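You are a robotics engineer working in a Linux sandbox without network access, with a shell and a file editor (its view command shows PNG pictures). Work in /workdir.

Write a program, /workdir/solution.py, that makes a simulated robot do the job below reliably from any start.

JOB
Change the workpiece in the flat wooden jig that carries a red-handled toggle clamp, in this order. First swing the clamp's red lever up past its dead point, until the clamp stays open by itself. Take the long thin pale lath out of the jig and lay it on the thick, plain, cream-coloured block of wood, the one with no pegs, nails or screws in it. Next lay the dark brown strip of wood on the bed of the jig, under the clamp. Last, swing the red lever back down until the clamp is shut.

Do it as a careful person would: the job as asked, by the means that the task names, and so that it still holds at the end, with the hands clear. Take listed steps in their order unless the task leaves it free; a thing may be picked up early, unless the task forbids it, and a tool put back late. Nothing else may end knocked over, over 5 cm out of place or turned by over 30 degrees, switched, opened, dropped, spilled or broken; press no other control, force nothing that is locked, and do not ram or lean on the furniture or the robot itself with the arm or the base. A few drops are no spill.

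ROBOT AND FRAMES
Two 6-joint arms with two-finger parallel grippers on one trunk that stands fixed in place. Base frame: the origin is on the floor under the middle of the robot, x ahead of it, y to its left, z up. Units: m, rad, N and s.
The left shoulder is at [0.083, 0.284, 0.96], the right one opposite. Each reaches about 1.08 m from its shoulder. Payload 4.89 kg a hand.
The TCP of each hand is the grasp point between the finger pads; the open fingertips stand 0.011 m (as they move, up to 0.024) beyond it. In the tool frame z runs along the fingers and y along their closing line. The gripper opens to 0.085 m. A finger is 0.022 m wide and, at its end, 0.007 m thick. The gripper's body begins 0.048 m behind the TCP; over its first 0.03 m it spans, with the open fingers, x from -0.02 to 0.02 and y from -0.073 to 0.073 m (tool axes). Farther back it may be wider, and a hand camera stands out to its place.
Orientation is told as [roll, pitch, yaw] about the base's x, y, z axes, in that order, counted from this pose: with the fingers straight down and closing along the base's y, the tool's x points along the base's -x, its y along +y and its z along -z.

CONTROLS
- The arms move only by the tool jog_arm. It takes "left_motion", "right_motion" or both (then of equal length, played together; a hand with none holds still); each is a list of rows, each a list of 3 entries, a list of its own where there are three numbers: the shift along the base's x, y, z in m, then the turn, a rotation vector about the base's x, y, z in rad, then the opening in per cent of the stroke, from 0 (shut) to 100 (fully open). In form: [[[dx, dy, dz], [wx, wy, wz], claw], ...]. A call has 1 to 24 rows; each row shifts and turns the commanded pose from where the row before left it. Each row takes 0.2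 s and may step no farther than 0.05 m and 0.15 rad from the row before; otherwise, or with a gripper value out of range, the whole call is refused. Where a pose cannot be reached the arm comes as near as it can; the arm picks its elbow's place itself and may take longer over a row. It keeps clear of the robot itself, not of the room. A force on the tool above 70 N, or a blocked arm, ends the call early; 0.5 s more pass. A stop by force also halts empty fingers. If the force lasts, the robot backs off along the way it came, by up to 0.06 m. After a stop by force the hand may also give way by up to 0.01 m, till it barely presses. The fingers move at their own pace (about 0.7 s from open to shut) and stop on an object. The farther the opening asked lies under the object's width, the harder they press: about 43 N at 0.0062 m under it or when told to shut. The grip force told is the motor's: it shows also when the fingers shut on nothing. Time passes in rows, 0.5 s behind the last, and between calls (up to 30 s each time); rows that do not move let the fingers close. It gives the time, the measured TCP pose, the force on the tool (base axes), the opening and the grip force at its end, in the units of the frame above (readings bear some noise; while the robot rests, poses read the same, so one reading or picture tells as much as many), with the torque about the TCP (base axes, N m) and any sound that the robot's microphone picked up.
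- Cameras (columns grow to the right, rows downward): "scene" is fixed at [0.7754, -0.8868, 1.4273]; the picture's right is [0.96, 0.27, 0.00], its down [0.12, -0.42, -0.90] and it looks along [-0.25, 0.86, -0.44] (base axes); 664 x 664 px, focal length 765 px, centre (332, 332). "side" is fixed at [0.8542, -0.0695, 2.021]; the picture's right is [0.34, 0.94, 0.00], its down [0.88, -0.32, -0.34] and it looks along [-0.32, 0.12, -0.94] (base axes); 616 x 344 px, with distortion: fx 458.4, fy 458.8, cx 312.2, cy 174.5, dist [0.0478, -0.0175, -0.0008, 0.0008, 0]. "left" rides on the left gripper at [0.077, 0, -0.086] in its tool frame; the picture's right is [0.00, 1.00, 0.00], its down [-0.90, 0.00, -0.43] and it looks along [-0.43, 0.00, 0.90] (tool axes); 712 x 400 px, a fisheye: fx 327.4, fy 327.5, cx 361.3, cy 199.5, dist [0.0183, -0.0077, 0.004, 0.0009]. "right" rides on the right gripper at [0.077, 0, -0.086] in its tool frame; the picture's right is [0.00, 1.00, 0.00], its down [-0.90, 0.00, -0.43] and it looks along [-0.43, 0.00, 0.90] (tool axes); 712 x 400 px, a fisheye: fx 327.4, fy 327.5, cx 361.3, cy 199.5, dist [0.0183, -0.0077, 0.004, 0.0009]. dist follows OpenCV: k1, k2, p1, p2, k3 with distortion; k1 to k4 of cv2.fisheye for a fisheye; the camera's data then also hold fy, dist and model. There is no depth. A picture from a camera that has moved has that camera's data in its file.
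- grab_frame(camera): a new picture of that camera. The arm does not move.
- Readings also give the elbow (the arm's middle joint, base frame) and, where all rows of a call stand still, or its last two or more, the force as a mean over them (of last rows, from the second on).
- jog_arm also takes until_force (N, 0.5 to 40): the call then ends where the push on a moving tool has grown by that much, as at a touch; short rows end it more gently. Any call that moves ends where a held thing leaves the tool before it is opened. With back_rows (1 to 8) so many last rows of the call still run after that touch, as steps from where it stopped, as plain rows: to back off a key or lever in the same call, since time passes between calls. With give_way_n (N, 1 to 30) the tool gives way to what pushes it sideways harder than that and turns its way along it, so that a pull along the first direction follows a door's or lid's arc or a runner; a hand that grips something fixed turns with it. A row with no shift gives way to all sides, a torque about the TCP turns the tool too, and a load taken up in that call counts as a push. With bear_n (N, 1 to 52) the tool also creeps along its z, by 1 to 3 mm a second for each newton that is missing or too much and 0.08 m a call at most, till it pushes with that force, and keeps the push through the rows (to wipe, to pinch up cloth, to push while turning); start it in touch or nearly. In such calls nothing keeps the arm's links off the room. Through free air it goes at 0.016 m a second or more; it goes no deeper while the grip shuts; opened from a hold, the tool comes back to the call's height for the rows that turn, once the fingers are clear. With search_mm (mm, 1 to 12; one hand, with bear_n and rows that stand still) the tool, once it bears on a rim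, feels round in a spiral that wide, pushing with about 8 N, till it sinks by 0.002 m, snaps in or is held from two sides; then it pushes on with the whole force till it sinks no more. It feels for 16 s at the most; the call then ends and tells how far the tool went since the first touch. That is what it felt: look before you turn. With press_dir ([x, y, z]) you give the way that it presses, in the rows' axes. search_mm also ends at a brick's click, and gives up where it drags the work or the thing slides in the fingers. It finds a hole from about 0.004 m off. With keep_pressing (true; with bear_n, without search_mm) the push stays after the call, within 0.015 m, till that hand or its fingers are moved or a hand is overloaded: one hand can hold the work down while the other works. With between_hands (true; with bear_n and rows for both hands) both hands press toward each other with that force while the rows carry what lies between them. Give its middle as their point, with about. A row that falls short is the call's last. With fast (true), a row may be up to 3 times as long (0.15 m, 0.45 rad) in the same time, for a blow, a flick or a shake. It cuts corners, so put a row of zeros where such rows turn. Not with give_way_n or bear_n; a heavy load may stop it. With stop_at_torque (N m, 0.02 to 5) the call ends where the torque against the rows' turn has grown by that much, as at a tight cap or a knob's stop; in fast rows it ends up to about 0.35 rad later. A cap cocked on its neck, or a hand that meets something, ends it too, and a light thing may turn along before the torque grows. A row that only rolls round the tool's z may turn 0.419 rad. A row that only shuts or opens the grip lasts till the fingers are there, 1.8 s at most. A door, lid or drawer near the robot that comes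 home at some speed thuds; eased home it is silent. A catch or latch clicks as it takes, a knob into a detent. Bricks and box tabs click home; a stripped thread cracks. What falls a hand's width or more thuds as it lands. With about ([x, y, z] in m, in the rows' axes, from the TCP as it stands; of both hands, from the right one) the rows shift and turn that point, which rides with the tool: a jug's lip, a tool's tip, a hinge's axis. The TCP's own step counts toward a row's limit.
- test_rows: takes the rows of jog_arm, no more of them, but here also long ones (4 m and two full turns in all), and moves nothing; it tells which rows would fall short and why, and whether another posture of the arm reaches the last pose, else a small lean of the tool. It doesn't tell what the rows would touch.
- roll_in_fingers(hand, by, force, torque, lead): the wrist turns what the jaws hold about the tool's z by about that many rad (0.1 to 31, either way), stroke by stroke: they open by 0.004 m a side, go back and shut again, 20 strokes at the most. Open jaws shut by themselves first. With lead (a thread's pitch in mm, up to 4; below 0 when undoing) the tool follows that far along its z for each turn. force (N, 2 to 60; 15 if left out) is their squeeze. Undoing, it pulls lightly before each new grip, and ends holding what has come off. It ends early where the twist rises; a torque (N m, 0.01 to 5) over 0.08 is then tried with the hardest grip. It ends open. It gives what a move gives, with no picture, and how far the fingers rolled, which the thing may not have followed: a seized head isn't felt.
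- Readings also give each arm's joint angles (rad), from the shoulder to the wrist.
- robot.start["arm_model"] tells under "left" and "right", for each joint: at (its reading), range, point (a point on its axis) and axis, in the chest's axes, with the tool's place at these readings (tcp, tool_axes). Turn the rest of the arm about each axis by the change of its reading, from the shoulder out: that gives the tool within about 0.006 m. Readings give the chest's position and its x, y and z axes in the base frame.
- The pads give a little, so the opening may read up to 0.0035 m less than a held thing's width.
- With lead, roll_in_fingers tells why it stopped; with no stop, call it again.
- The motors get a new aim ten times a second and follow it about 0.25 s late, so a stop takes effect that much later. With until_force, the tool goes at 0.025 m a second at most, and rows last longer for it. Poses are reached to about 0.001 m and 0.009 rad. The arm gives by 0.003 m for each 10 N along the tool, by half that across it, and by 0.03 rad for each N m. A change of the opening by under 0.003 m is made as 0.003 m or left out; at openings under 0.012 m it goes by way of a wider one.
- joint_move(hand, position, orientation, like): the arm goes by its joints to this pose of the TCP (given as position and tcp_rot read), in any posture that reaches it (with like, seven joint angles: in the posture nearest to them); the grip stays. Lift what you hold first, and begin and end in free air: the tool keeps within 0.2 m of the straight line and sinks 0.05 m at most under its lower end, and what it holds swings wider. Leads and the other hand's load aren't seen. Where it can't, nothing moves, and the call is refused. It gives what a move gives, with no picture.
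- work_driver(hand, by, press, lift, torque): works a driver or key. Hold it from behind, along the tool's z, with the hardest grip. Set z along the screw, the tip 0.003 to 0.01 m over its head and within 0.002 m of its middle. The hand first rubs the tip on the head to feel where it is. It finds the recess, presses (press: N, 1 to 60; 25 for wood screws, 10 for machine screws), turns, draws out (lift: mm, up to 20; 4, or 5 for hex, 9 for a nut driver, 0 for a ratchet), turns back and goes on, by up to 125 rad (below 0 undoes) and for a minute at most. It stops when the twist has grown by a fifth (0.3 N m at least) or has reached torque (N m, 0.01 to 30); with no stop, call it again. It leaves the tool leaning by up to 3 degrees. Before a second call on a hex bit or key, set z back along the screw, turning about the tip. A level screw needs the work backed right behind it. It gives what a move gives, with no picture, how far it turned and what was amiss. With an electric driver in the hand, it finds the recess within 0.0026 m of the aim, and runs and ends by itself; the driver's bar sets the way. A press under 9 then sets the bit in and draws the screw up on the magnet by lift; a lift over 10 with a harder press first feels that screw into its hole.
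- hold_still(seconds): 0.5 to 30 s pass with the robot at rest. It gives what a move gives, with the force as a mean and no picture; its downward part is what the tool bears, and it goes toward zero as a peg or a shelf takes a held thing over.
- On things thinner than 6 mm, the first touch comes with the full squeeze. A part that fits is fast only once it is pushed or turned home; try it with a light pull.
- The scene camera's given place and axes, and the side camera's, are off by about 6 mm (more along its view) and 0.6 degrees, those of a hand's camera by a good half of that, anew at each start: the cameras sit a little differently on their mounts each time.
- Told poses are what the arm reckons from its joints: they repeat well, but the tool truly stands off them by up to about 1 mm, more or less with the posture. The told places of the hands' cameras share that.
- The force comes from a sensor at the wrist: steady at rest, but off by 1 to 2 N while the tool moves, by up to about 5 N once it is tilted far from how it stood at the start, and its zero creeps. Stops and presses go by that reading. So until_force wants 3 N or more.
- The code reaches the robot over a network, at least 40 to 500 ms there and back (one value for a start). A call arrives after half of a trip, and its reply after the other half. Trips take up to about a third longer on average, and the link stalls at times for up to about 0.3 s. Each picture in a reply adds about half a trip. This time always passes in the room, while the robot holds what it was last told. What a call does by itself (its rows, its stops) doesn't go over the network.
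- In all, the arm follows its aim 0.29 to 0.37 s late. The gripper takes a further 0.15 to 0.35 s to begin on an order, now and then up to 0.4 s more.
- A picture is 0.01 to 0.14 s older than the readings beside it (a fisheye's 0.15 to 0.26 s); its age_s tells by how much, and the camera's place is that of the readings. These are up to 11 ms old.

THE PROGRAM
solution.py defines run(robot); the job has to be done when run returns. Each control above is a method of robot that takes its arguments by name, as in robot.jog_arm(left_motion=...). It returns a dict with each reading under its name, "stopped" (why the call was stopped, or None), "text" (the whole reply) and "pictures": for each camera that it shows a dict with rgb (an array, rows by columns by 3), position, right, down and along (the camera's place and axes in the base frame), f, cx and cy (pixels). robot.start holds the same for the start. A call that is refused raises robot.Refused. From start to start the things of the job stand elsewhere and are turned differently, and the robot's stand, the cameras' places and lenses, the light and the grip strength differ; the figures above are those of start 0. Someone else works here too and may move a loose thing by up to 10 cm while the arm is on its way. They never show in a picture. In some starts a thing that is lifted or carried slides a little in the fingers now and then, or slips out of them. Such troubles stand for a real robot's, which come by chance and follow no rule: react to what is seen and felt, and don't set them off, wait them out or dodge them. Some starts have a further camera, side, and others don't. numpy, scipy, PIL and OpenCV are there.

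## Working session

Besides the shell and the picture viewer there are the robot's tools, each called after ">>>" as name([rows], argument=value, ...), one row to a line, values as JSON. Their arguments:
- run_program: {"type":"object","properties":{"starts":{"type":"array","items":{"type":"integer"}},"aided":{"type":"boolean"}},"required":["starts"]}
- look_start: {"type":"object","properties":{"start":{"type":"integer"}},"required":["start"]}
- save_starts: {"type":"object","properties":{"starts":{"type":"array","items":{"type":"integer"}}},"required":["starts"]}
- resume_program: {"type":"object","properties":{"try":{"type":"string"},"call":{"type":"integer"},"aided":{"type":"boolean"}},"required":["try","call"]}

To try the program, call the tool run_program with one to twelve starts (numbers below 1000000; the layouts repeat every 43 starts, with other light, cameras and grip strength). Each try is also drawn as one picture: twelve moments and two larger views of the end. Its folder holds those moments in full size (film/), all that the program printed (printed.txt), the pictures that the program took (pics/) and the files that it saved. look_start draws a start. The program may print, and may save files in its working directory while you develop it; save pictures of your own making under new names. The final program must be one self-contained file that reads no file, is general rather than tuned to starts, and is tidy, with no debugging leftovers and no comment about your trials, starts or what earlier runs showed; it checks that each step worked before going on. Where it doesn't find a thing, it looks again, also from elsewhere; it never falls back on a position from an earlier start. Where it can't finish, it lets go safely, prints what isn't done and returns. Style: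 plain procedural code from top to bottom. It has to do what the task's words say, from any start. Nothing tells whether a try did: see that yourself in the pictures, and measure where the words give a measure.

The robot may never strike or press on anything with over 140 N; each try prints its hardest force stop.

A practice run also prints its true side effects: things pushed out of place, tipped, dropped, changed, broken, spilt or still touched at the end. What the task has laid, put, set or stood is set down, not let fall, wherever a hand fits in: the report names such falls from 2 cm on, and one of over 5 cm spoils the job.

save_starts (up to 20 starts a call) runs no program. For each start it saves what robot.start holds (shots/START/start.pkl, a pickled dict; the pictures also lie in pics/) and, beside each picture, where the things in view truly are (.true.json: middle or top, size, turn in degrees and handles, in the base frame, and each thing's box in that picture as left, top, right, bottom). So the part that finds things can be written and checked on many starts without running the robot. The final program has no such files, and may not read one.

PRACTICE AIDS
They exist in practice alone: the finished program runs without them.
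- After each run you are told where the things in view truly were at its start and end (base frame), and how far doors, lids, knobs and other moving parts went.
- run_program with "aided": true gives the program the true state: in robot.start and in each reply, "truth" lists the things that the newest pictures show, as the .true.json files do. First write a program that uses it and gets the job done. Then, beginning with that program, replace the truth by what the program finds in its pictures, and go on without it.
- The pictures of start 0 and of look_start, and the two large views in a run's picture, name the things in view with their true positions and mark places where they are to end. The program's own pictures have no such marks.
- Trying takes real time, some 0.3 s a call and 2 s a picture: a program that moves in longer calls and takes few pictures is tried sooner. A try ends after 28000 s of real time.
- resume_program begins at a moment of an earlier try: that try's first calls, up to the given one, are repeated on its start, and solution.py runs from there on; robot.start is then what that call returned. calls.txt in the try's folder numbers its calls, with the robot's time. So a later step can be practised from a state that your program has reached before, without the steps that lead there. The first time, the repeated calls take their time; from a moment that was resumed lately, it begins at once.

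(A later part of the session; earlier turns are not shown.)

```bash
cd /workdir && cat > lib_dev.py <<'EOF'
import json,glob,pickle,numpy as np
def truth(s):
    T={}
    for f in glob.glob(f'/workdir/shots/{s}/pics/*.true.json'):
        for t in json.load(open(f))['things']:
            T.setdefault(t['name'],t)
    return T
def start(s): return pickle.load(open(f'/workdir/shots/{s}/start.pkl','rb'))
EOF
python3 -c "
from lib_dev import *
for s in range(32):
    T=truth(s); d=start(s)
    print('---',s,list(d['pictures']),d['left_position'],d['left_tcp_rot'],d['right_position'],d['right_tcp_rot'],d['chest position'])
    for n,t in T.items():
        print('   ',{k:v for k,v in t.items() if k not in('box','moves','tilt')})
"
```

```text
--- 0 ['scene', 'right', 'left', 'side'] [0.4387, 0.3483, 1.2728] [0.002, 0.0, 0.0] [0.3687, -0.1192, 1.2925] [0.0, 0.0, 0.0] [0.0002, -0.0002, 0.9598]
    {'name': 'toggle clamp lever', 'centre': [0.764, 0.2, 0.97], 'handles': [[0.738, 0.2, 0.971]], 'axis': [0.0, 1.0, 0.0], 'pivot': [0.878, 0.2, 0.956], 'now': -0.0, 'shut_open': [0.0, 80.0]}
    {'name': 'pine lath', 'centre': [0.79, 0.14, 0.908], 'size': [0.36, 0.04, 0.02], 'yaw': -90.0, 'foot_top_z': [0.898, 0.918]}
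    {'name': 'maple rail', 'centre': [0.622, -0.277, 0.897], 'size': [0.28, 0.08, 0.035], 'yaw': -94.0, 'foot_top_z': [0.88, 0.915]}
    {'name': 'walnut offcut', 'centre': [0.727, 0.399, 0.891], 'size': [0.239, 0.032, 0.022], 'yaw': 176.0, 'foot_top_z': [0.88, 0.902]}
    {'name': 'dowelling jig bed', 'top': [0.793, 0.12, 0.898], 'size': [0.32, 0.08], 'yaw': -90.0}
--- 1 ['scene', 'right', 'left', 'side'] [0.4095, 0.2391, 1.265] [0.0, 0.002, 0.0] [0.38, -0.0768, 1.2314] [0.0, 0.0, 0.0] [0.0002, -0.0, 0.96]
    {'name': 'toggle clamp lever', 'centre': [0.764, 0.15, 0.97], 'handles': [[0.738, 0.15, 0.971]], 'axis': [0.0, 1.0, 0.0], 'pivot': [0.878, 0.15, 0.956], 'now': -0.0, 'shut_open': [0.0, 80.0]}
    {'name': 'pine lath', 'centre': [0.79, 0.09, 0.908], 'size': [0.36, 0.04, 0.02], 'yaw': -90.0, 'foot_top_z': [0.898, 0.918]}
    {'name': 'maple rail', 'centre': [0.622, -0.338, 0.897], 'size': [0.28, 0.08, 0.035], 'yaw': 81.0, 'foot_top_z': [0.88, 0.915]}
    {'name': 'walnut offcut', 'centre': [0.663, 0.321, 0.891], 'size': [0.239, 0.032, 0.022], 'yaw': -171.0, 'foot_top_z': [0.88, 0.902]}
    {'name': 'dowelling jig bed', 'top': [0.793, 0.07, 0.898], 'size': [0.32, 0.08], 'yaw': -90.0}
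--- 2 ['scene', 'right', 'left', 'side'] [0.4192, 0.2216, 1.2604] [0.0, 0.0, -0.002] [0.4558, -0.1299, 1.2352] [0.0, 0.0, -0.002] [-0.0002, -0.0001, 0.96]
    {'name': 'toggle clamp lever', 'centre': [0.714, 0.1, 0.97], 'handles': [[0.688, 0.1, 0.971]], 'axis': [0.0, 1.0, 0.0], 'pivot': [0.828, 0.1, 0.956], 'now': -0.0, 'shut_open': [0.0, 80.0]}
    {'name': 'pine lath', 'centre': [0.74, 0.04, 0.908], 'size': [0.36, 0.04, 0.02], 'yaw': -90.0, 'foot_top_z': [0.898, 0.918]}
    {'name': 'maple rail', 'centre': [0.571, -0.242, 0.897], 'size': [0.28, 0.08, 0.035], 'yaw': 91.0, 'foot_top_z': [0.88, 0.915]}
    {'name': 'walnut offcut', 'centre': [0.666, 0.262, 0.891], 'size': [0.239, 0.032, 0.022], 'yaw': 5.0, 'foot_top_z': [0.88, 0.902]}
    {'name': 'dowelling jig bed', 'top': [0.743, 0.02, 0.898], 'size': [0.32, 0.08], 'yaw': -90.0}
--- 3 ['scene', 'right', 'left', 'side'] [0.45, 0.3343, 1.2774] [0.0, 0.0, -0.002] [0.3876, -0.0234, 1.1897] [0.0, 0.002, -0.002] [-0.0, 0.0001, 0.9598]
    {'name': 'toggle clamp lever', 'centre': [0.664, 0.2, 0.97], 'handles': [[0.638, 0.2, 0.971]], 'axis': [0.0, 1.0, 0.0], 'pivot': [0.778, 0.2, 0.956], 'now': -0.0, 'shut_open': [0.0, 80.0]}
    {'name': 'pine lath', 'centre': [0.69, 0.14, 0.908], 'size': [0.36, 0.04, 0.02], 'yaw': -90.0, 'foot_top_z': [0.898, 0.918]}
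    {'name': 'maple rail', 'centre': [0.523, -0.22, 0.897], 'size': [0.28, 0.08, 0.035], 'yaw': -89.0, 'foot_top_z': [0.88, 0.915]}
    {'name': 'walnut offcut', 'centre': [0.523, 0.492, 0.891], 'size': [0.239, 0.032, 0.022], 'yaw': 87.0, 'foot_top_z': [0.88, 0.902]}
    {'name': 'dowelling jig bed', 'top': [0.693, 0.12, 0.898], 'size': [0.32, 0.08], 'yaw': -90.0}
    {'name': 'right joint dowel', 'centre': [0.636, 0.52, 0.943], 'axis': [0.0, 0.0, -1.0], 'now': 0.0, 'shut_open': [0.0, 0.019]}
    {'name': 'toggle clamp pad', 'centre': [0.698, 0.2, 0.931], 'axis': [0.0, 0.0, 1.0], 'now': -0.0, 'shut_open': [0.0, 0.005]}
--- 4 ['scene', 'right', 'left', 'side'] [0.4621, 0.3171, 1.2176] [0.0, 0.0, -0.002] [0.3836, -0.0578, 1.2375] [0.0, 0.0, 0.0] [-0.0, 0.0001, 0.9599]
    {'name': 'toggle clamp lever', 'centre': [0.714, 0.2, 0.97], 'handles': [[0.688, 0.2, 0.971]], 'axis': [0.0, 1.0, 0.0], 'pivot': [0.828, 0.2, 0.956], 'now': -0.0, 'shut_open': [0.0, 80.0]}
    {'name': 'pine lath', 'centre': [0.74, 0.14, 0.908], 'size': [0.36, 0.04, 0.02], 'yaw': -90.0, 'foot_top_z': [0.898, 0.918]}
    {'name': 'maple rail', 'centre': [0.57, -0.245, 0.897], 'size': [0.28, 0.08, 0.035], 'yaw': -97.0, 'foot_top_z': [0.88, 0.915]}
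    {'name': 'walnut offcut', 'centre': [0.782, 0.358, 0.891], 'size': [0.239, 0.032, 0.022], 'yaw': 179.0, 'foot_top_z': [0.88, 0.902]}
    {'name': 'dowelling jig bed', 'top': [0.743, 0.12, 0.898], 'size': [0.32, 0.08], 'yaw': -90.0}
    {'name': 'right joint dowel', 'centre': [0.686, 0.52, 0.943], 'axis': [0.0, 0.0, -1.0], 'now': 0.0, 'shut_open': [0.0, 0.019]}
    {'name': 'toggle clamp pad', 'centre': [0.748, 0.2, 0.931], 'axis': [0.0, 0.0, 1.0], 'now': -0.0, 'shut_open': [0.0, 0.005]}
    {'name': 'toggle clamp arm', 'centre': [0.787, 0.2, 0.956], 'axis': [0.0, 1.0, 0.0], 'pivot': [0.828, 0.2, 0.956], 'now': -0.0, 'shut_open': [0.0, 49.0]}
--- 5 ['scene', 'right', 'left', 'side'] [0.4933, 0.2663, 1.2433] [0.0, 0.0, 0.0] [0.4327, -0.1938, 1.2499] [0.0, 0.0, 0.0] [-0.0002, 0.0, 0.9599]
    {'name': 'toggle clamp lever', 'centre': [0.714, 0.05, 0.97], 'handles': [[0.688, 0.05, 0.971]], 'axis': [0.0, 1.0, 0.0], 'pivot': [0.828, 0.05, 0.956], 'now': -0.0, 'shut_open': [0.0, 80.0]}
    {'name': 'pine lath', 'centre': [0.74, -0.01, 0.908], 'size': [0.36, 0.04, 0.02], 'yaw': -90.0, 'foot_top_z': [0.898, 0.918]}
    {'name': 'maple rail', 'centre': [0.573, -0.37, 0.897], 'size': [0.28, 0.08, 0.035], 'yaw': -89.0, 'foot_top_z': [0.88, 0.915]}
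    {'name': 'walnut offcut', 'centre': [0.582, 0.33, 0.891], 'size': [0.239, 0.032, 0.022], 'yaw': 80.0, 'foot_top_z': [0.88, 0.902]}
    {'name': 'dowelling jig bed', 'top': [0.743, -0.03, 0.898], 'size': [0.32, 0.08], 'yaw': -90.0}
    {'name': 'right joint dowel', 'centre': [0.686, 0.37, 0.943], 'axis': [0.0, 0.0, -1.0], 'now': 0.0, 'shut_open': [0.0, 0.019]}
    {'name': 'left joint dowel', 'centre': [0.691, 0.47, 0.943], 'axis': [0.0, 0.0, -1.0], 'now': 0.0, 'shut_open': [0.0, 0.019]}
    {'name': 'pegged oak joint', 'centre': [0.688, 0.42, 0.907], 'size': [0.22, 0.1, 0.055], 'yaw': -93.0, 'foot_top_z': [0.88, 0.935]}
--- 6 ['scene', 'right', 'left', 'side'] [0.4846, 0.2816, 1.2204] [0.001, 0.0, 0.0] [0.4629, -0.1057, 1.1905] [0.0, 0.0, 0.0] [-0.0, -0.0, 0.9601]
    {'name': 'toggle clamp lever', 'centre': [0.714, 0.15, 0.97], 'handles': [[0.688, 0.15, 0.971]], 'axis': [0.0, 1.0, 0.0], 'pivot': [0.828, 0.15, 0.956], 'now': -0.0, 'shut_open': [0.0, 80.0]}
    {'name': 'pine lath', 'centre': [0.74, 0.09, 0.908], 'size': [0.36, 0.04, 0.02], 'yaw': -90.0, 'foot_top_z': [0.898, 0.918]}
    {'name': 'maple rail', 'centre': [0.598, -0.196, 0.897], 'size': [0.28, 0.08, 0.035], 'yaw': 93.0, 'foot_top_z': [0.88, 0.915]}
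    {'name': 'walnut offcut', 'centre': [0.6, 0.3, 0.891], 'size': [0.239, 0.032, 0.022], 'yaw': -90.0, 'foot_top_z': [0.88, 0.902]}
    {'name': 'dowelling jig bed', 'top': [0.743, 0.07, 0.898], 'size': [0.32, 0.08], 'yaw': -90.0}
    {'name': 'right joint dowel', 'centre': [0.686, 0.47, 0.943], 'axis': [0.0, 0.0, -1.0], 'now': 0.0, 'shut_open': [0.0, 0.019]}
    {'name': 'toggle clamp pad', 'centre': [0.748, 0.15, 0.931], 'axis': [0.0, 0.0, 1.0], 'now': -0.0, 'shut_open': [0.0, 0.005]}
    {'name': 'toggle clamp arm', 'centre': [0.787, 0.15, 0.956], 'axis': [0.0, 1.0, 0.0], 'pivot': [0.828, 0.15, 0.956], 'now': -0.0, 'shut_open': [0.0, 49.0]}
    {'name': 'pegged oak joint', 'centre': [0.688, 0.52, 0.907], 'size': [0.22, 0.1, 0.055], 'yaw': -93.0, 'foot_top_z': [0.88, 0.935]}
    {'name': 'left joint dowel', 'centre': [0.691, 0.57, 0.943], 'axis': [0.0, 0.0, -1.0], 'now': 0.0, 'shut_open': [0.0, 0.019]}
--- 7 ['scene', 'right', 'left', 'side'] [0.4758, 0.2968, 1.2462] [0.0, 0.0, 0.0] [0.3776, -0.0896, 1.259] [0.0, 0.0, 0.0] [-0.0, 0.0001, 0.9601]
    {'name': 'toggle clamp lever', 'centre': [0.664, 0.2, 0.97], 'handles': [[0.638, 0.2, 0.971]], 'axis': [0.0, 1.0, 0.0], 'pivot': [0.778, 0.2, 0.956], 'now': -0.0, 'shut_open': [0.0, 80.0]}
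    {'name': 'pine lath', 'centre': [0.69, 0.14, 0.908], 'size': [0.36, 0.04, 0.02], 'yaw': -90.0, 'foot_top_z': [0.898, 0.918]}
    {'name': 'maple rail', 'centre': [0.523, -0.22, 0.897], 'size': [0.28, 0.08, 0.035], 'yaw': -89.0, 'foot_top_z': [0.88, 0.915]}
    {'name': 'walnut offcut', 'centre': [0.504, 0.234, 0.891], 'size': [0.239, 0.032, 0.022], 'yaw': -87.0, 'foot_top_z': [0.88, 0.902]}
    {'name': 'dowelling jig bed', 'top': [0.693, 0.12, 0.898], 'size': [0.32, 0.08], 'yaw': -90.0}
    {'name': 'toggle clamp pad', 'centre': [0.698, 0.2, 0.931], 'axis': [0.0, 0.0, 1.0], 'now': -0.0, 'shut_open': [0.0, 0.005]}
    {'name': 'toggle clamp arm', 'centre': [0.737, 0.2, 0.956], 'axis': [0.0, 1.0, 0.0], 'pivot': [0.778, 0.2, 0.956], 'now': -0.0, 'shut_open': [0.0, 49.0]}
    {'name': 'right joint dowel', 'centre': [0.636, 0.52, 0.943], 'axis': [0.0, 0.0, -1.0], 'now': 0.0, 'shut_open': [0.0, 0.019]}
--- 8 ['scene', 'right', 'left', 'side'] [0.4034, 0.2498, 1.2998] [0.0, 0.002, 0.0] [0.3844, -0.0499, 1.2786] [0.003, 0.002, 0.0] [-0.0001, -0.0001, 0.9598]
    {'name': 'toggle clamp lever', 'centre': [0.664, 0.2, 0.97], 'handles': [[0.638, 0.2, 0.971]], 'axis': [0.0, 1.0, 0.0], 'pivot': [0.778, 0.2, 0.956], 'now': -0.0, 'shut_open': [0.0, 80.0]}
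    {'name': 'pine lath', 'centre': [0.69, 0.14, 0.908], 'size': [0.36, 0.04, 0.02], 'yaw': -90.0, 'foot_top_z': [0.898, 0.918]}
    {'name': 'maple rail', 'centre': [0.523, -0.22, 0.897], 'size': [0.28, 0.08, 0.035], 'yaw': -89.0, 'foot_top_z': [0.88, 0.915]}
    {'name': 'walnut offcut', 'centre': [0.539, 0.314, 0.891], 'size': [0.239, 0.032, 0.022], 'yaw': -89.0, 'foot_top_z': [0.88, 0.902]}
    {'name': 'dowelling jig bed', 'top': [0.693, 0.12, 0.898], 'size': [0.32, 0.08], 'yaw': -90.0}
--- 9 ['scene', 'right', 'left', 'side'] [0.3602, 0.1434, 1.2926] [0.0, 0.0, 0.0] [0.4413, -0.1728, 1.2464] [0.0, 0.0, 0.0] [-0.0002, 0.0001, 0.9599]
    {'name': 'toggle clamp lever', 'centre': [0.764, 0.1, 0.97], 'handles': [[0.738, 0.1, 0.971]], 'axis': [0.0, 1.0, 0.0], 'pivot': [0.878, 0.1, 0.956], 'now': -0.0, 'shut_open': [0.0, 80.0]}
    {'name': 'pine lath', 'centre': [0.79, 0.04, 0.908], 'size': [0.36, 0.04, 0.02], 'yaw': -90.0, 'foot_top_z': [0.898, 0.918]}
    {'name': 'maple rail', 'centre': [0.623, -0.32, 0.897], 'size': [0.28, 0.08, 0.035], 'yaw': -89.0, 'foot_top_z': [0.88, 0.915]}
    {'name': 'walnut offcut', 'centre': [0.64, 0.024, 0.891], 'size': [0.239, 0.032, 0.022], 'yaw': 67.0, 'foot_top_z': [0.88, 0.902]}
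    {'name': 'dowelling jig bed', 'top': [0.793, 0.02, 0.898], 'size': [0.32, 0.08], 'yaw': -90.0}
--- 10 ['scene', 'right', 'left', 'side'] [0.3599, 0.1443, 1.3089] [0.0, 0.0, 0.0] [0.3579, -0.1493, 1.3204] [0.003, 0.0, 0.0] [-0.0, 0.0, 0.96]
    {'name': 'toggle clamp lever', 'centre': [0.714, 0.1, 0.97], 'handles': [[0.688, 0.1, 0.971]], 'axis': [0.0, 1.0, 0.0], 'pivot': [0.828, 0.1, 0.956], 'now': -0.0, 'shut_open': [0.0, 80.0]}
    {'name': 'pine lath', 'centre': [0.74, 0.04, 0.908], 'size': [0.36, 0.04, 0.02], 'yaw': -90.0, 'foot_top_z': [0.898, 0.918]}
    {'name': 'maple rail', 'centre': [0.573, -0.32, 0.897], 'size': [0.28, 0.08, 0.035], 'yaw': -89.0, 'foot_top_z': [0.88, 0.915]}
    {'name': 'walnut offcut', 'centre': [0.542, 0.275, 0.891], 'size': [0.239, 0.032, 0.022], 'yaw': 92.0, 'foot_top_z': [0.88, 0.902]}
    {'name': 'dowelling jig bed', 'top': [0.743, 0.02, 0.898], 'size': [0.32, 0.08], 'yaw': -90.0}
--- 11 ['scene', 'right', 'left', 'side'] [0.3476, 0.1717, 1.3102] [-0.002, 0.0, -0.003] [0.3664, -0.1278, 1.2777] [0.0, 0.0, -0.002] [0.0001, 0.0001, 0.9601]
    {'name': 'toggle clamp lever', 'centre': [0.664, 0.1, 0.97], 'handles': [[0.638, 0.1, 0.971]], 'axis': [0.0, 1.0, 0.0], 'pivot': [0.778, 0.1, 0.956], 'now': -0.0, 'shut_open': [0.0, 80.0]}
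    {'name': 'pine lath', 'centre': [0.69, 0.04, 0.908], 'size': [0.36, 0.04, 0.02], 'yaw': -90.0, 'foot_top_z': [0.898, 0.918]}
    {'name': 'maple rail', 'centre': [0.523, -0.32, 0.897], 'size': [0.28, 0.08, 0.035], 'yaw': -89.0, 'foot_top_z': [0.88, 0.915]}
    {'name': 'walnut offcut', 'centre': [0.503, 0.074, 0.891], 'size': [0.239, 0.032, 0.022], 'yaw': 84.0, 'foot_top_z': [0.88, 0.902]}
    {'name': 'dowelling jig bed', 'top': [0.693, 0.02, 0.898], 'size': [0.32, 0.08], 'yaw': -90.0}
--- 12 ['scene', 'right', 'left', 'side'] [0.4638, 0.3149, 1.2265] [0.0, 0.0, 0.0] [0.444, -0.1663, 1.2267] [0.0, -0.002, 0.002] [-0.0, 0.0, 0.96]
    {'name': 'toggle clamp lever', 'centre': [0.664, 0.15, 0.97], 'handles': [[0.638, 0.15, 0.971]], 'axis': [0.0, 1.0, 0.0], 'pivot': [0.778, 0.15, 0.956], 'now': -0.0, 'shut_open': [0.0, 80.0]}
    {'name': 'pine lath', 'centre': [0.69, 0.09, 0.908], 'size': [0.36, 0.04, 0.02], 'yaw': -90.0, 'foot_top_z': [0.898, 0.918]}
    {'name': 'maple rail', 'centre': [0.564, -0.189, 0.897], 'size': [0.28, 0.08, 0.035], 'yaw': 89.0, 'foot_top_z': [0.88, 0.915]}
    {'name': 'walnut offcut', 'centre': [0.501, 0.207, 0.891], 'size': [0.239, 0.032, 0.022], 'yaw': -91.0, 'foot_top_z': [0.88, 0.902]}
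    {'name': 'dowelling jig bed', 'top': [0.693, 0.07, 0.898], 'size': [0.32, 0.08], 'yaw': -90.0}
    {'name': 'right joint dowel', 'centre': [0.635, 0.47, 0.943], 'axis': [0.0, 0.0, -1.0], 'now': 0.0, 'shut_open': [0.0, 0.019]}
    {'name': 'toggle clamp pad', 'centre': [0.698, 0.15, 0.931], 'axis': [0.0, 0.0, 1.0], 'now': -0.0, 'shut_open': [0.0, 0.005]}
    {'name': 'pegged oak joint', 'centre': [0.638, 0.52, 0.907], 'size': [0.22, 0.1, 0.055], 'yaw': -93.0, 'foot_top_z': [0.88, 0.935]}
    {'name': 'toggle clamp arm', 'centre': [0.737, 0.15, 0.956], 'axis': [0.0, 1.0, 0.0], 'pivot': [0.778, 0.15, 0.956], 'now': -0.0, 'shut_open': [0.0, 49.0]}
    {'name': 'left joint dowel', 'centre': [0.641, 0.57, 0.943], 'axis': [0.0, 0.0, -1.0], 'now': 0.0, 'shut_open': [0.0, 0.019]}
--- 13 ['scene', 'right', 'left', 'side'] [0.4274, 0.3612, 1.2535] [-0.002, 0.0, 0.002] [0.3873, -0.0234, 1.1899] [0.0, 0.0, 0.0] [-0.0001, 0.0, 0.9599]
    {'name': 'toggle clamp lever', 'centre': [0.664, 0.2, 0.97], 'handles': [[0.638, 0.2, 0.971]], 'axis': [0.0, 1.0, 0.0], 'pivot': [0.778, 0.2, 0.956], 'now': -0.0, 'shut_open': [0.0, 80.0]}
    {'name': 'pine lath', 'centre': [0.69, 0.14, 0.908], 'size': [0.36, 0.04, 0.02], 'yaw': -90.0, 'foot_top_z': [0.898, 0.918]}
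    {'name': 'maple rail', 'centre': [0.539, -0.029, 0.897], 'size': [0.28, 0.08, 0.035], 'yaw': -97.0, 'foot_top_z': [0.88, 0.915]}
    {'name': 'walnut offcut', 'centre': [0.558, 0.298, 0.891], 'size': [0.239, 0.032, 0.022], 'yaw': -112.0, 'foot_top_z': [0.88, 0.902]}
    {'name': 'dowelling jig bed', 'top': [0.693, 0.12, 0.898], 'size': [0.32, 0.08], 'yaw': -90.0}
    {'name': 'right joint dowel', 'centre': [0.636, 0.52, 0.943], 'axis': [0.0, 0.0, -1.0], 'now': 0.0, 'shut_open': [0.0, 0.019]}
--- 14 ['scene', 'right', 'left', 'side'] [0.4971, 0.2609, 1.2293] [-0.002, -0.002, 0.002] [0.3745, -0.1008, 1.2845] [0.0, 0.0, 0.0] [-0.0, 0.0, 0.9599]
    {'name': 'toggle clamp lever', 'centre': [0.664, 0.15, 0.97], 'handles': [[0.638, 0.15, 0.971]], 'axis': [0.0, 1.0, 0.0], 'pivot': [0.778, 0.15, 0.956], 'now': -0.0, 'shut_open': [0.0, 80.0]}
< truncated lines 109-140 >
...0.002, -0.002] [0.4512, -0.1458, 1.2351] [0.001, -0.002, -0.002] [-0.0001, -0.0001, 0.9599]
    {'name': 'toggle clamp lever', 'centre': [0.714, 0.2, 0.97], 'handles': [[0.688, 0.2, 0.971]], 'axis': [0.0, 1.0, 0.0], 'pivot': [0.828, 0.2, 0.956], 'now': -0.0, 'shut_open': [0.0, 80.0]}
    {'name': 'pine lath', 'centre': [0.74, 0.14, 0.908], 'size': [0.36, 0.04, 0.02], 'yaw': -90.0, 'foot_top_z': [0.898, 0.918]}
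    {'name': 'maple rail', 'centre': [0.573, -0.22, 0.897], 'size': [0.28, 0.08, 0.035], 'yaw': -89.0, 'foot_top_z': [0.88, 0.915]}
    {'name': 'walnut offcut', 'centre': [0.6, 0.163, 0.891], 'size': [0.239, 0.032, 0.022], 'yaw': 105.0, 'foot_top_z': [0.88, 0.902]}
    {'name': 'dowelling jig bed', 'top': [0.743, 0.12, 0.898], 'size': [0.32, 0.08], 'yaw': -90.0}
--- 19 ['scene', 'right', 'left', 'side'] [0.4835, 0.3786, 1.2505] [0.0, 0.002, -0.002] [0.3778, -0.0886, 1.2953] [0.0, 0.0, 0.0] [0.0002, -0.0, 0.96]
    {'name': 'toggle clamp lever', 'centre': [0.714, 0.2, 0.97], 'handles': [[0.688, 0.2, 0.971]], 'axis': [0.0, 1.0, 0.0], 'pivot': [0.828, 0.2, 0.956], 'now': -0.0, 'shut_open': [0.0, 80.0]}
    {'name': 'pine lath', 'centre': [0.74, 0.14, 0.908], 'size': [0.36, 0.04, 0.02], 'yaw': -90.0, 'foot_top_z': [0.898, 0.918]}
    {'name': 'maple rail', 'centre': [0.573, -0.22, 0.897], 'size': [0.28, 0.08, 0.035], 'yaw': -89.0, 'foot_top_z': [0.88, 0.915]}
    {'name': 'walnut offcut', 'centre': [0.599, 0.163, 0.891], 'size': [0.239, 0.032, 0.022], 'yaw': 86.0, 'foot_top_z': [0.88, 0.902]}
    {'name': 'dowelling jig bed', 'top': [0.743, 0.12, 0.898], 'size': [0.32, 0.08], 'yaw': -90.0}
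    {'name': 'right joint dowel', 'centre': [0.686, 0.52, 0.943], 'axis': [0.0, 0.0, -1.0], 'now': 0.0, 'shut_open': [0.0, 0.019]}
    {'name': 'left joint dowel', 'centre': [0.691, 0.62, 0.943], 'axis': [0.0, 0.0, -1.0], 'now': 0.0, 'shut_open': [0.0, 0.019]}
    {'name': 'pegged oak joint', 'centre': [0.688, 0.57, 0.907], 'size': [0.22, 0.1, 0.055], 'yaw': -93.0, 'foot_top_z': [0.88, 0.935]}
--- 20 ['scene', 'right', 'left', 'side'] [0.3774, 0.2867, 1.2943] [0.0, 0.002, 0.0] [0.4678, -0.0794, 1.1902] [0.0, 0.0, -0.002] [-0.0001, 0.0001, 0.9602]
    {'name': 'toggle clamp lever', 'centre': [0.714, 0.2, 0.97], 'handles': [[0.688, 0.2, 0.971]], 'axis': [0.0, 1.0, 0.0], 'pivot': [0.828, 0.2, 0.956], 'now': -0.0, 'shut_open': [0.0, 80.0]}
    {'name': 'pine lath', 'centre': [0.74, 0.14, 0.908], 'size': [0.36, 0.04, 0.02], 'yaw': -90.0, 'foot_top_z': [0.898, 0.918]}
    {'name': 'maple rail', 'centre': [0.573, -0.22, 0.897], 'size': [0.28, 0.08, 0.035], 'yaw': -89.0, 'foot_top_z': [0.88, 0.915]}
    {'name': 'walnut offcut', 'centre': [0.591, 0.276, 0.891], 'size': [0.239, 0.032, 0.022], 'yaw': 107.0, 'foot_top_z': [0.88, 0.902]}
    {'name': 'dowelling jig bed', 'top': [0.743, 0.12, 0.898], 'size': [0.32, 0.08], 'yaw': -90.0}
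--- 21 ['scene', 'right', 'left', 'side'] [0.4113, 0.2362, 1.285] [0.0, 0.002, -0.002] [0.451, -0.1479, 1.2389] [-0.002, 0.0, 0.0] [-0.0001, 0.0, 0.9601]
    {'name': 'toggle clamp lever', 'centre': [0.664, 0.1, 0.97], 'handles': [[0.638, 0.1, 0.971]], 'axis': [0.0, 1.0, 0.0], 'pivot': [0.778, 0.1, 0.956], 'now': -0.0, 'shut_open': [0.0, 80.0]}
    {'name': 'pine lath', 'centre': [0.69, 0.04, 0.908], 'size': [0.36, 0.04, 0.02], 'yaw': -90.0, 'foot_top_z': [0.898, 0.918]}
    {'name': 'maple rail', 'centre': [0.523, -0.32, 0.897], 'size': [0.28, 0.08, 0.035], 'yaw': -89.0, 'foot_top_z': [0.88, 0.915]}
    {'name': 'walnut offcut', 'centre': [0.566, 0.187, 0.891], 'size': [0.239, 0.032, 0.022], 'yaw': -90.0, 'foot_top_z': [0.88, 0.902]}
    {'name': 'dowelling jig bed', 'top': [0.693, 0.02, 0.898], 'size': [0.32, 0.08], 'yaw': -90.0}
    {'name': 'right joint dowel', 'centre': [0.636, 0.42, 0.943], 'axis': [0.0, 0.0, -1.0], 'now': 0.0, 'shut_open': [0.0, 0.019]}
--- 22 ['scene', 'right', 'left', 'side'] [0.4862, 0.2795, 1.211] [0.0, 0.0, 0.0] [0.3632, -0.137, 1.2987] [0.0, 0.0, 0.0] [0.0001, -0.0002, 0.96]
    {'name': 'toggle clamp lever', 'centre': [0.714, 0.1, 0.97], 'handles': [[0.688, 0.1, 0.971]], 'axis': [0.0, 1.0, 0.0], 'pivot': [0.828, 0.1, 0.956], 'now': -0.0, 'shut_open': [0.0, 80.0]}
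    {'name': 'pine lath', 'centre': [0.74, 0.04, 0.908], 'size': [0.36, 0.04, 0.02], 'yaw': -90.0, 'foot_top_z': [0.898, 0.918]}
    {'name': 'maple rail', 'centre': [0.573, -0.32, 0.897], 'size': [0.28, 0.08, 0.035], 'yaw': -89.0, 'foot_top_z': [0.88, 0.915]}
    {'name': 'walnut offcut', 'centre': [0.749, 0.281, 0.891], 'size': [0.239, 0.032, 0.022], 'yaw': 8.0, 'foot_top_z': [0.88, 0.902]}
    {'name': 'dowelling jig bed', 'top': [0.743, 0.02, 0.898], 'size': [0.32, 0.08], 'yaw': -90.0}
    {'name': 'right joint dowel', 'centre': [0.686, 0.42, 0.943], 'axis': [0.0, 0.0, -1.0], 'now': 0.0, 'shut_open': [0.0, 0.019]}
    {'name': 'pegged oak joint', 'centre': [0.688, 0.47, 0.907], 'size': [0.22, 0.1, 0.055], 'yaw': -93.0, 'foot_top_z': [0.88, 0.935]}
    {'name': 'left joint dowel', 'centre': [0.691, 0.52, 0.943], 'axis': [0.0, 0.0, -1.0], 'now': 0.0, 'shut_open': [0.0, 0.019]}
    {'name': 'toggle clamp pad', 'centre': [0.748, 0.1, 0.931], 'axis': [0.0, 0.0, 1.0], 'now': -0.0, 'shut_open': [0.0, 0.005]}
    {'name': 'toggle clamp arm', 'centre': [0.787, 0.1, 0.956], 'axis': [0.0, 1.0, 0.0], 'pivot': [0.828, 0.1, 0.956], 'now': -0.0, 'shut_open': [0.0, 49.0]}
--- 23 ['scene', 'right', 'left', 'side'] [0.4967, 0.3436, 1.256] [0.0, 0.0, -0.002] [0.3779, -0.0878, 1.2686] [0.0, 0.0, 0.0] [0.0001, -0.0001, 0.96]
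    {'name': 'toggle clamp lever', 'centre': [0.664, 0.25, 0.97], 'handles': [[0.638, 0.25, 0.971]], 'axis': [0.0, 1.0, 0.0], 'pivot': [0.778, 0.25, 0.956], 'now': -0.0, 'shut_open': [0.0, 80.0]}
    {'name': 'pine lath', 'centre': [0.69, 0.19, 0.908], 'size': [0.36, 0.04, 0.02], 'yaw': -90.0, 'foot_top_z': [0.898, 0.918]}
    {'name': 'maple rail', 'centre': [0.534, -0.131, 0.897], 'size': [0.28, 0.08, 0.035], 'yaw': 95.0, 'foot_top_z': [0.88, 0.915]}
    {'name': 'walnut offcut', 'centre': [0.584, 0.249, 0.891], 'size': [0.239, 0.032, 0.022], 'yaw': 85.0, 'foot_top_z': [0.88, 0.902]}
    {'name': 'dowelling jig bed', 'top': [0.693, 0.17, 0.898], 'size': [0.32, 0.08], 'yaw': -90.0}
    {'name': 'toggle clamp pad', 'centre': [0.698, 0.25, 0.931], 'axis': [0.0, 0.0, 1.0], 'now': -0.0, 'shut_open': [0.0, 0.005]}
    {'name': 'toggle clamp arm', 'centre': [0.737, 0.25, 0.956], 'axis': [0.0, 1.0, 0.0], 'pivot': [0.778, 0.25, 0.956], 'now': -0.0, 'shut_open': [0.0, 49.0]}
    {'name': 'right joint dowel', 'centre': [0.636, 0.57, 0.943], 'axis': [0.0, 0.0, -1.0], 'now': 0.0, 'shut_open': [0.0, 0.019]}
--- 24 ['scene', 'right', 'left', 'side'] [0.421, 0.2188, 1.2672] [0.0, 0.0, 0.0] [0.467, -0.0808, 1.1901] [0.0, 0.002, -0.002] [0.0, -0.0001, 0.9599]
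    {'name': 'toggle clamp lever', 'centre': [0.664, 0.15, 0.97], 'handles': [[0.638, 0.15, 0.971]], 'axis': [0.0, 1.0, 0.0], 'pivot': [0.778, 0.15, 0.956], 'now': -0.0, 'shut_open': [0.0, 80.0]}
    {'name': 'pine lath', 'centre': [0.69, 0.09, 0.908], 'size': [0.36, 0.04, 0.02], 'yaw': -90.0, 'foot_top_z': [0.898, 0.918]}
    {'name': 'maple rail', 'centre': [0.539, -0.216, 0.897], 'size': [0.28, 0.08, 0.035], 'yaw': 88.0, 'foot_top_z': [0.88, 0.915]}
    {'name': 'walnut offcut', 'centre': [0.741, 0.342, 0.891], 'size': [0.239, 0.032, 0.022], 'yaw': -14.0, 'foot_top_z': [0.88, 0.902]}
    {'name': 'dowelling jig bed', 'top': [0.693, 0.07, 0.898], 'size': [0.32, 0.08], 'yaw': -90.0}
    {'name': 'toggle clamp pad', 'centre': [0.698, 0.15, 0.931], 'axis': [0.0, 0.0, 1.0], 'now': -0.0, 'shut_open': [0.0, 0.005]}
    {'name': 'toggle clamp arm', 'centre': [0.737, 0.15, 0.956], 'axis': [0.0, 1.0, 0.0], 'pivot': [0.778, 0.15, 0.956], 'now': -0.0, 'shut_open': [0.0, 49.0]}
--- 25 ['scene', 'right', 'left', 'side'] [0.5019, 0.2504, 1.2353] [0.0, 0.0, 0.0] [0.3698, -0.1167, 1.315] [0.0, 0.002, 0.0] [-0.0, 0.0002, 0.9601]
    {'name': 'toggle clamp lever', 'centre': [0.764, 0.05, 0.97], 'handles': [[0.738, 0.05, 0.971]], 'axis': [0.0, 1.0, 0.0], 'pivot': [0.878, 0.05, 0.956], 'now': -0.0, 'shut_open': [0.0, 80.0]}
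    {'name': 'pine lath', 'centre': [0.79, -0.01, 0.908], 'size': [0.36, 0.04, 0.02], 'yaw': -90.0, 'foot_top_z': [0.898, 0.918]}
    {'name': 'maple rail', 'centre': [0.625, -0.327, 0.897], 'size': [0.28, 0.08, 0.035], 'yaw': -89.0, 'foot_top_z': [0.88, 0.915]}
    {'name': 'walnut offcut', 'centre': [0.628, 0.307, 0.891], 'size': [0.239, 0.032, 0.022], 'yaw': 98.0, 'foot_top_z': [0.88, 0.902]}
    {'name': 'dowelling jig bed', 'top': [0.793, -0.03, 0.898], 'size': [0.32, 0.08], 'yaw': -90.0}
    {'name': 'right joint dowel', 'centre': [0.736, 0.37, 0.943], 'axis': [0.0, 0.0, -1.0], 'now': 0.0, 'shut_open': [0.0, 0.019]}
    {'name': 'left joint dowel', 'centre': [0.741, 0.47, 0.943], 'axis': [0.0, 0.0, -1.0], 'now': 0.0, 'shut_open': [0.0, 0.019]}
    {'name': 'pegged oak joint', 'centre': [0.738, 0.42, 0.907], 'size': [0.22, 0.1, 0.055], 'yaw': -93.0, 'foot_top_z': [0.88, 0.935]}
--- 26 ['scene', 'right', 'left', 'side'] [0.4527, 0.1417, 1.2287] [0.0, 0.0, 0.0] [0.4477, -0.1571, 1.248] [0.0, 0.0, -0.002] [-0.0001, -0.0002, 0.9602]
    {'name': 'toggle clamp lever', 'centre': [0.664, 0.05, 0.97], 'handles': [[0.638, 0.05, 0.971]], 'axis': [0.0, 1.0, 0.0], 'pivot': [0.778, 0.05, 0.956], 'now': -0.0, 'shut_open': [0.0, 80.0]}
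    {'name': 'pine lath', 'centre': [0.69, -0.01, 0.908], 'size': [0.36, 0.04, 0.02], 'yaw': -90.0, 'foot_top_z': [0.898, 0.918]}
    {'name': 'maple rail', 'centre': [0.523, -0.37, 0.897], 'size': [0.28, 0.08, 0.035], 'yaw': -89.0, 'foot_top_z': [0.88, 0.915]}
    {'name': 'walnut offcut', 'centre': [0.513, 0.162, 0.891], 'size': [0.239, 0.032, 0.022], 'yaw': 78.0, 'foot_top_z': [0.88, 0.902]}
    {'name': 'dowelling jig bed', 'top': [0.693, -0.03, 0.898], 'size': [0.32, 0.08], 'yaw': -90.0}
    {'name': 'toggle clamp pad', 'centre': [0.698, 0.05, 0.931], 'axis': [0.0, 0.0, 1.0], 'now': -0.0, 'shut_open': [0.0, 0.005]}
    {'name': 'toggle clamp arm', 'centre': [0.737, 0.05, 0.956], 'axis': [0.0, 1.0, 0.0], 'pivot': [0.778, 0.05, 0.956], 'now': -0.0, 'shut_open': [0.0, 49.0]}
    {'name': 'right joint dowel', 'centre': [0.636, 0.37, 0.943], 'axis': [0.0, 0.0, -1.0], 'now': 0.0, 'shut_open': [0.0, 0.019]}
--- 27 ['scene', 'right', 'left', 'side'] [0.4157, 0.2284, 1.2686] [0.0, 0.0, 0.0] [0.4666, -0.0861, 1.1902] [0.0, 0.0, -0.002] [-0.0003, -0.0001, 0.96]
    {'name': 'toggle clamp lever', 'centre': [0.664, 0.15, 0.97], 'handles': [[0.638, 0.15, 0.971]], 'axis': [0.0, 1.0, 0.0], 'pivot': [0.778, 0.15, 0.956], 'now': -0.0, 'shut_open': [0.0, 80.0]}
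    {'name': 'pine lath', 'centre': [0.69, 0.09, 0.908], 'size': [0.36, 0.04, 0.02], 'yaw': -90.0, 'foot_top_z': [0.898, 0.918]}
    {'name': 'maple rail', 'centre': [0.521, -0.229, 0.897], 'size': [0.28, 0.08, 0.035], 'yaw': 97.0, 'foot_top_z': [0.88, 0.915]}
    {'name': 'walnut offcut', 'centre': [0.516, 0.223, 0.891], 'size': [0.239, 0.032, 0.022], 'yaw': 87.0, 'foot_top_z': [0.88, 0.902]}
    {'name': 'dowelling jig bed', 'top': [0.693, 0.07, 0.898], 'size': [0.32, 0.08], 'yaw': -90.0}
    {'name': 'toggle clamp pad', 'centre': [0.698, 0.15, 0.931], 'axis': [0.0, 0.0, 1.0], 'now': -0.0, 'shut_open': [0.0, 0.005]}
    {'name': 'toggle clamp arm', 'centre': [0.737, 0.15, 0.956], 'axis': [0.0, 1.0, 0.0], 'pivot': [0.778, 0.15, 0.956], 'now': -0.0, 'shut_open': [0.0, 49.0]}
--- 28 ['scene', 'right', 'left', 'side'] [0.3354, 0.1955, 1.3053] [0.0, 0.0, 0.0] [0.3815, -0.0714, 1.2527] [0.0, 0.0, 0.0] [0.0, -0.0, 0.9599]
    {'name': 'toggle clamp lever', 'centre': [0.714, 0.2, 0.97], 'handles': [[0.688, 0.2, 0.971]], 'axis': [0.0, 1.0, 0.0], 'pivot': [0.828, 0.2, 0.956], 'now': -0.0, 'shut_open': [0.0, 80.0]}
    {'name': 'pine lath', 'centre': [0.74, 0.14, 0.908], 'size': [0.36, 0.04, 0.02], 'yaw': -90.0, 'foot_top_z': [0.898, 0.918]}
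    {'name': 'maple rail', 'centre': [0.573, -0.22, 0.897], 'size': [0.28, 0.08, 0.035], 'yaw': -89.0, 'foot_top_z': [0.88, 0.915]}
    {'name': 'walnut offcut', 'centre': [0.694, 0.372, 0.891], 'size': [0.239, 0.032, 0.022], 'yaw': 175.0, 'foot_top_z': [0.88, 0.902]}
    {'name': 'dowelling jig bed', 'top': [0.743, 0.12, 0.898], 'size': [0.32, 0.08], 'yaw': -90.0}
--- 29 ['scene', 'right', 'left', 'side'] [0.4496, 0.3353, 1.2531] [0.0, -0.002, 0.0] [0.3795, -0.0818, 1.2746] [-0.002, 0.0, -0.002] [-0.0001, 0.0001, 0.9599]
    {'name': 'toggle clamp lever', 'centre': [0.764, 0.2, 0.97], 'handles': [[0.738, 0.2, 0.971]], 'axis': [0.0, 1.0, 0.0], 'pivot': [0.878, 0.2, 0.956], 'now': -0.0, 'shut_open': [0.0, 80.0]}
    {'name': 'pine lath', 'centre': [0.79, 0.14, 0.908], 'size': [0.36, 0.04, 0.02], 'yaw': -90.0, 'foot_top_z': [0.898, 0.918]}
    {'name': 'maple rail', 'centre': [0.62, -0.27, 0.897], 'size': [0.28, 0.08, 0.035], 'yaw': 87.0, 'foot_top_z': [0.88, 0.915]}
    {'name': 'walnut offcut', 'centre': [0.618, 0.239, 0.891], 'size': [0.239, 0.032, 0.022], 'yaw': 99.0, 'foot_top_z': [0.88, 0.902]}
    {'name': 'dowelling jig bed', 'top': [0.793, 0.12, 0.898], 'size': [0.32, 0.08], 'yaw': -90.0}
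--- 30 ['scene', 'right', 'left', 'side'] [0.4493, 0.3351, 1.2434] [0.0, 0.0, 0.0] [0.3834, -0.0585, 1.2213] [0.0, 0.0, 0.0] [0.0, 0.0001, 0.9599]
    {'name': 'toggle clamp lever', 'centre': [0.714, 0.2, 0.97], 'handles': [[0.688, 0.2, 0.971]], 'axis': [0.0, 1.0, 0.0], 'pivot': [0.828, 0.2, 0.956], 'now': -0.0, 'shut_open': [0.0, 80.0]}
    {'name': 'pine lath', 'centre': [0.74, 0.14, 0.908], 'size': [0.36, 0.04, 0.02], 'yaw': -90.0, 'foot_top_z': [0.898, 0.918]}
    {'name': 'maple rail', 'centre': [0.573, -0.22, 0.897], 'size': [0.28, 0.08, 0.035], 'yaw': -89.0, 'foot_top_z': [0.88, 0.915]}
    {'name': 'walnut offcut', 'centre': [0.625, 0.223, 0.891], 'size': [0.239, 0.032, 0.022], 'yaw': 83.0, 'foot_top_z': [0.88, 0.902]}
    {'name': 'dowelling jig bed', 'top': [0.743, 0.12, 0.898], 'size': [0.32, 0.08], 'yaw': -90.0}
    {'name': 'right joint dowel', 'centre': [0.686, 0.52, 0.943], 'axis': [0.0, 0.0, -1.0], 'now': 0.0, 'shut_open': [0.0, 0.019]}
--- 31 ['scene', 'right', 'left', 'side'] [0.3598, 0.3092, 1.3] [0.0, 0.0, 0.0] [0.4644, -0.0933, 1.1907] [0.0, 0.0, 0.0] [0.0, -0.0001, 0.9599]
    {'name': 'toggle clamp lever', 'centre': [0.664, 0.2, 0.97], 'handles': [[0.638, 0.2, 0.971]], 'axis': [0.0, 1.0, 0.0], 'pivot': [0.778, 0.2, 0.956], 'now': -0.0, 'shut_open': [0.0, 80.0]}
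    {'name': 'pine lath', 'centre': [0.69, 0.14, 0.908], 'size': [0.36, 0.04, 0.02], 'yaw': -90.0, 'foot_top_z': [0.898, 0.918]}
    {'name': 'maple rail', 'centre': [0.52, -0.146, 0.897], 'size': [0.28, 0.08, 0.035], 'yaw': 83.0, 'foot_top_z': [0.88, 0.915]}
    {'name': 'walnut offcut', 'centre': [0.513, 0.443, 0.891], 'size': [0.239, 0.032, 0.022], 'yaw': -82.0, 'foot_top_z': [0.88, 0.902]}
    {'name': 'dowelling jig bed', 'top': [0.693, 0.12, 0.898], 'size': [0.32, 0.08], 'yaw': -90.0}
```

```bash
cd /workdir && python3 -c "
from lib_dev import *
for s in range(32):
    T=truth(s); d=start(s)
    p=T['toggle clamp lever']['pivot']
    w=T['walnut offcut']; m=T['maple rail']
    print(s,'piv',p,'| W',np.round(np.array(w['centre'])-p,3)[:2],w['yaw']%180,'| M',np.round(np.array(m['centre'])-p,3)[:2],m['yaw']%180,'| scene',d['pictures']['scene']['position'],d['pictures']['scene']['f'], 'side' in d['pictures'] and d['pictures']['side']['position'])
"
python3 -c "
from PIL import Image
ims=[Image.open(f'shots/{s}/pics/000_scene.png').resize((440,440)) for s in range(12)]
W=Image.new('RGB',(440*4,440*3))
for i,im in enumerate(ims): W.paste(im,((i%4)*440,(i//4)*440))
W.save('pics/m_scene.png')
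"
```

```text
0 piv [0.878, 0.2, 0.956] | W [-0.151  0.199] 176.0 | M [-0.256 -0.477] 86.0 | scene [ 0.7754 -0.8868  1.4273] 764.7 [ 0.8542 -0.0695  2.021 ]
1 piv [0.878, 0.15, 0.956] | W [-0.215  0.171] 9.0 | M [-0.256 -0.488] 81.0 | scene [0.1266 0.7269 1.2504] 630.0 [0.8572 0.0353 1.9844]
2 piv [0.828, 0.1, 0.956] | W [-0.162  0.162] 5.0 | M [-0.257 -0.342] 91.0 | scene [0.7359 0.7783 1.3752] 778.1 [ 0.7664 -0.1001  1.9535]
3 piv [0.778, 0.2, 0.956] | W [-0.255  0.292] 87.0 | M [-0.255 -0.42 ] 91.0 | scene [ 0.7612 -0.7697  1.3482] 732.8 [0.8417 0.2112 1.9902]
4 piv [0.828, 0.2, 0.956] | W [-0.046  0.158] 179.0 | M [-0.258 -0.445] 83.0 | scene [0.12   0.7988 1.2453] 579.9 [0.7288 0.2831 1.9932]
5 piv [0.828, 0.05, 0.956] | W [-0.246  0.28 ] 80.0 | M [-0.255 -0.42 ] 91.0 | scene [0.2869 0.8372 1.4118] 752.7 [0.788  0.0325 2.0203]
6 piv [0.828, 0.15, 0.956] | W [-0.228  0.15 ] 90.0 | M [-0.23  -0.346] 93.0 | scene [ 0.9492 -0.7131  1.2896] 773.9 [0.7402 0.2153 1.9211]
7 piv [0.778, 0.2, 0.956] | W [-0.274  0.034] 93.0 | M [-0.255 -0.42 ] 91.0 | scene [0.4948 1.1425 1.4853] 912.2 [0.8032 0.0606 1.8954]
8 piv [0.778, 0.2, 0.956] | W [-0.239  0.114] 91.0 | M [-0.255 -0.42 ] 91.0 | scene [ 0.7353 -0.8133  1.2213] 763.3 [ 0.6688 -0.1268  1.954 ]
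9 piv [0.878, 0.1, 0.956] | W [-0.238 -0.076] 67.0 | M [-0.255 -0.42 ] 91.0 | scene [-0.1655  0.8286  1.2802] 912.2 [0.4028 0.0861 1.9268]
10 piv [0.828, 0.1, 0.956] | W [-0.286  0.175] 92.0 | M [-0.255 -0.42 ] 91.0 | scene [0.2858 0.8119 1.3454] 771.7 [0.6295 0.3253 1.9474]
11 piv [0.778, 0.1, 0.956] | W [-0.275 -0.026] 84.0 | M [-0.255 -0.42 ] 91.0 | scene [-0.06   -0.7847  1.2429] 846.5 [0.6857 0.0254 1.951 ]
12 piv [0.778, 0.15, 0.956] | W [-0.277  0.057] 89.0 | M [-0.214 -0.339] 89.0 | scene [ 0.6661 -0.7526  1.3888] 736.1 [0.5717 0.3067 1.8479]
13 piv [0.778, 0.2, 0.956] | W [-0.22   0.098] 68.0 | M [-0.239 -0.229] 83.0 | scene [-0.1417  0.5722  1.2144] 811.0 [0.542  0.37   1.8546]
14 piv [0.778, 0.15, 0.956] | W [-0.169  0.163] 178.0 | M [-0.255 -0.42 ] 91.0 | scene [0.2381 1.1659 1.3745] 912.2 [0.8056 0.1193 1.9391]
15 piv [0.828, 0.15, 0.956] | W [-0.279  0.327] 93.0 | M [-0.255 -0.42 ] 91.0 | scene [0.7041 1.3263 1.5783] 912.2 [ 0.6944 -0.1779  2.0291]
16 piv [0.778, 0.15, 0.956] | W [-0.238  0.024] 117.0 | M [-0.255 -0.42 ] 91.0 | scene [ 0.8604 -0.7887  1.406 ] 760.5 [ 0.8186 -0.1071  1.8977]
17 piv [0.778, 0.1, 0.956] | W [-0.243  0.047] 81.0 | M [-0.255 -0.42 ] 91.0 | scene [0.9004 0.6317 1.3133] 726.0 [ 0.6295 -0.228   1.9412]
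18 piv [0.828, 0.2, 0.956] | W [-0.228 -0.037] 105.0 | M [-0.255 -0.42 ] 91.0 | scene [ 0.6869 -0.819   1.4248] 765.9 [ 0.6567 -0.1284  1.9519]
19 piv [0.828, 0.2, 0.956] | W [-0.229 -0.037] 86.0 | M [-0.255 -0.42 ] 91.0 | scene [ 0.9635 -0.7167  1.2887] 713.9 [ 8.0000e-01 -1.3000e-03  1.9131e+00]
20 piv [0.828, 0.2, 0.956] | W [-0.237  0.076] 107.0 | M [-0.255 -0.42 ] 91.0 | scene [0.7179 0.8606 1.263 ] 730.2 [0.7745 0.0485 1.9403]
21 piv [0.778, 0.1, 0.956] | W [-0.212  0.087] 90.0 | M [-0.255 -0.42 ] 91.0 | scene [ 0.4821 -0.9416  1.2399] 809.9 [0.8076 0.0118 1.9065]
22 piv [0.828, 0.1, 0.956] | W [-0.079  0.181] 8.0 | M [-0.255 -0.42 ] 91.0 | scene [0.9645 0.7532 1.4026] 660.1 [0.6556 0.27   1.9848]
23 piv [0.778, 0.25, 0.956] | W [-0.194 -0.001] 85.0 | M [-0.244 -0.381] 95.0 | scene [0.12   0.7992 1.2235] 682.0 [0.6233 0.046  1.9391]
24 piv [0.778, 0.15, 0.956] | W [-0.037  0.192] 166.0 | M [-0.239 -0.366] 88.0 | scene [0.2187 0.8562 1.3336] 748.8 [0.9321 0.1575 1.9544]
25 piv [0.878, 0.05, 0.956] | W [-0.25   0.257] 98.0 | M [-0.253 -0.377] 91.0 | scene [0.1555 0.785  1.2841] 719.5 [ 0.6867 -0.2363  2.0121]
26 piv [0.778, 0.05, 0.956] | W [-0.265  0.112] 78.0 | M [-0.255 -0.42 ] 91.0 | scene [ 0.179  -0.8676  1.4211] 715.7 [ 0.569  -0.1987  1.9664]
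27 piv [0.778, 0.15, 0.956] | W [-0.262  0.073] 87.0 | M [-0.257 -0.379] 97.0 | scene [0.6013 0.805  1.2839] 747.8 [ 0.7716 -0.0036  1.8932]
28 piv [0.828, 0.2, 0.956] | W [-0.134  0.172] 175.0 | M [-0.255 -0.42 ] 91.0 | scene [0.1041 0.8051 1.2984] 627.0 [ 0.625  -0.2832  1.9824]
29 piv [0.878, 0.2, 0.956] | W [-0.26   0.039] 99.0 | M [-0.258 -0.47 ] 87.0 | scene [ 0.2485 -0.8087  1.2905] 803.8 [ 0.8151 -0.07    1.9431]
30 piv [0.828, 0.2, 0.956] | W [-0.203  0.023] 83.0 | M [-0.255 -0.42 ] 91.0 | scene [ 0.0796 -0.6966  1.3199] 837.8 [0.6021 0.1577 1.9379]
31 piv [0.778, 0.2, 0.956] | W [-0.265  0.243] 98.0 | M [-0.258 -0.346] 83.0 | scene [ 0.9227 -0.6114  1.4154] 715.0 [ 0.7618 -0.0697  1.9487]
```

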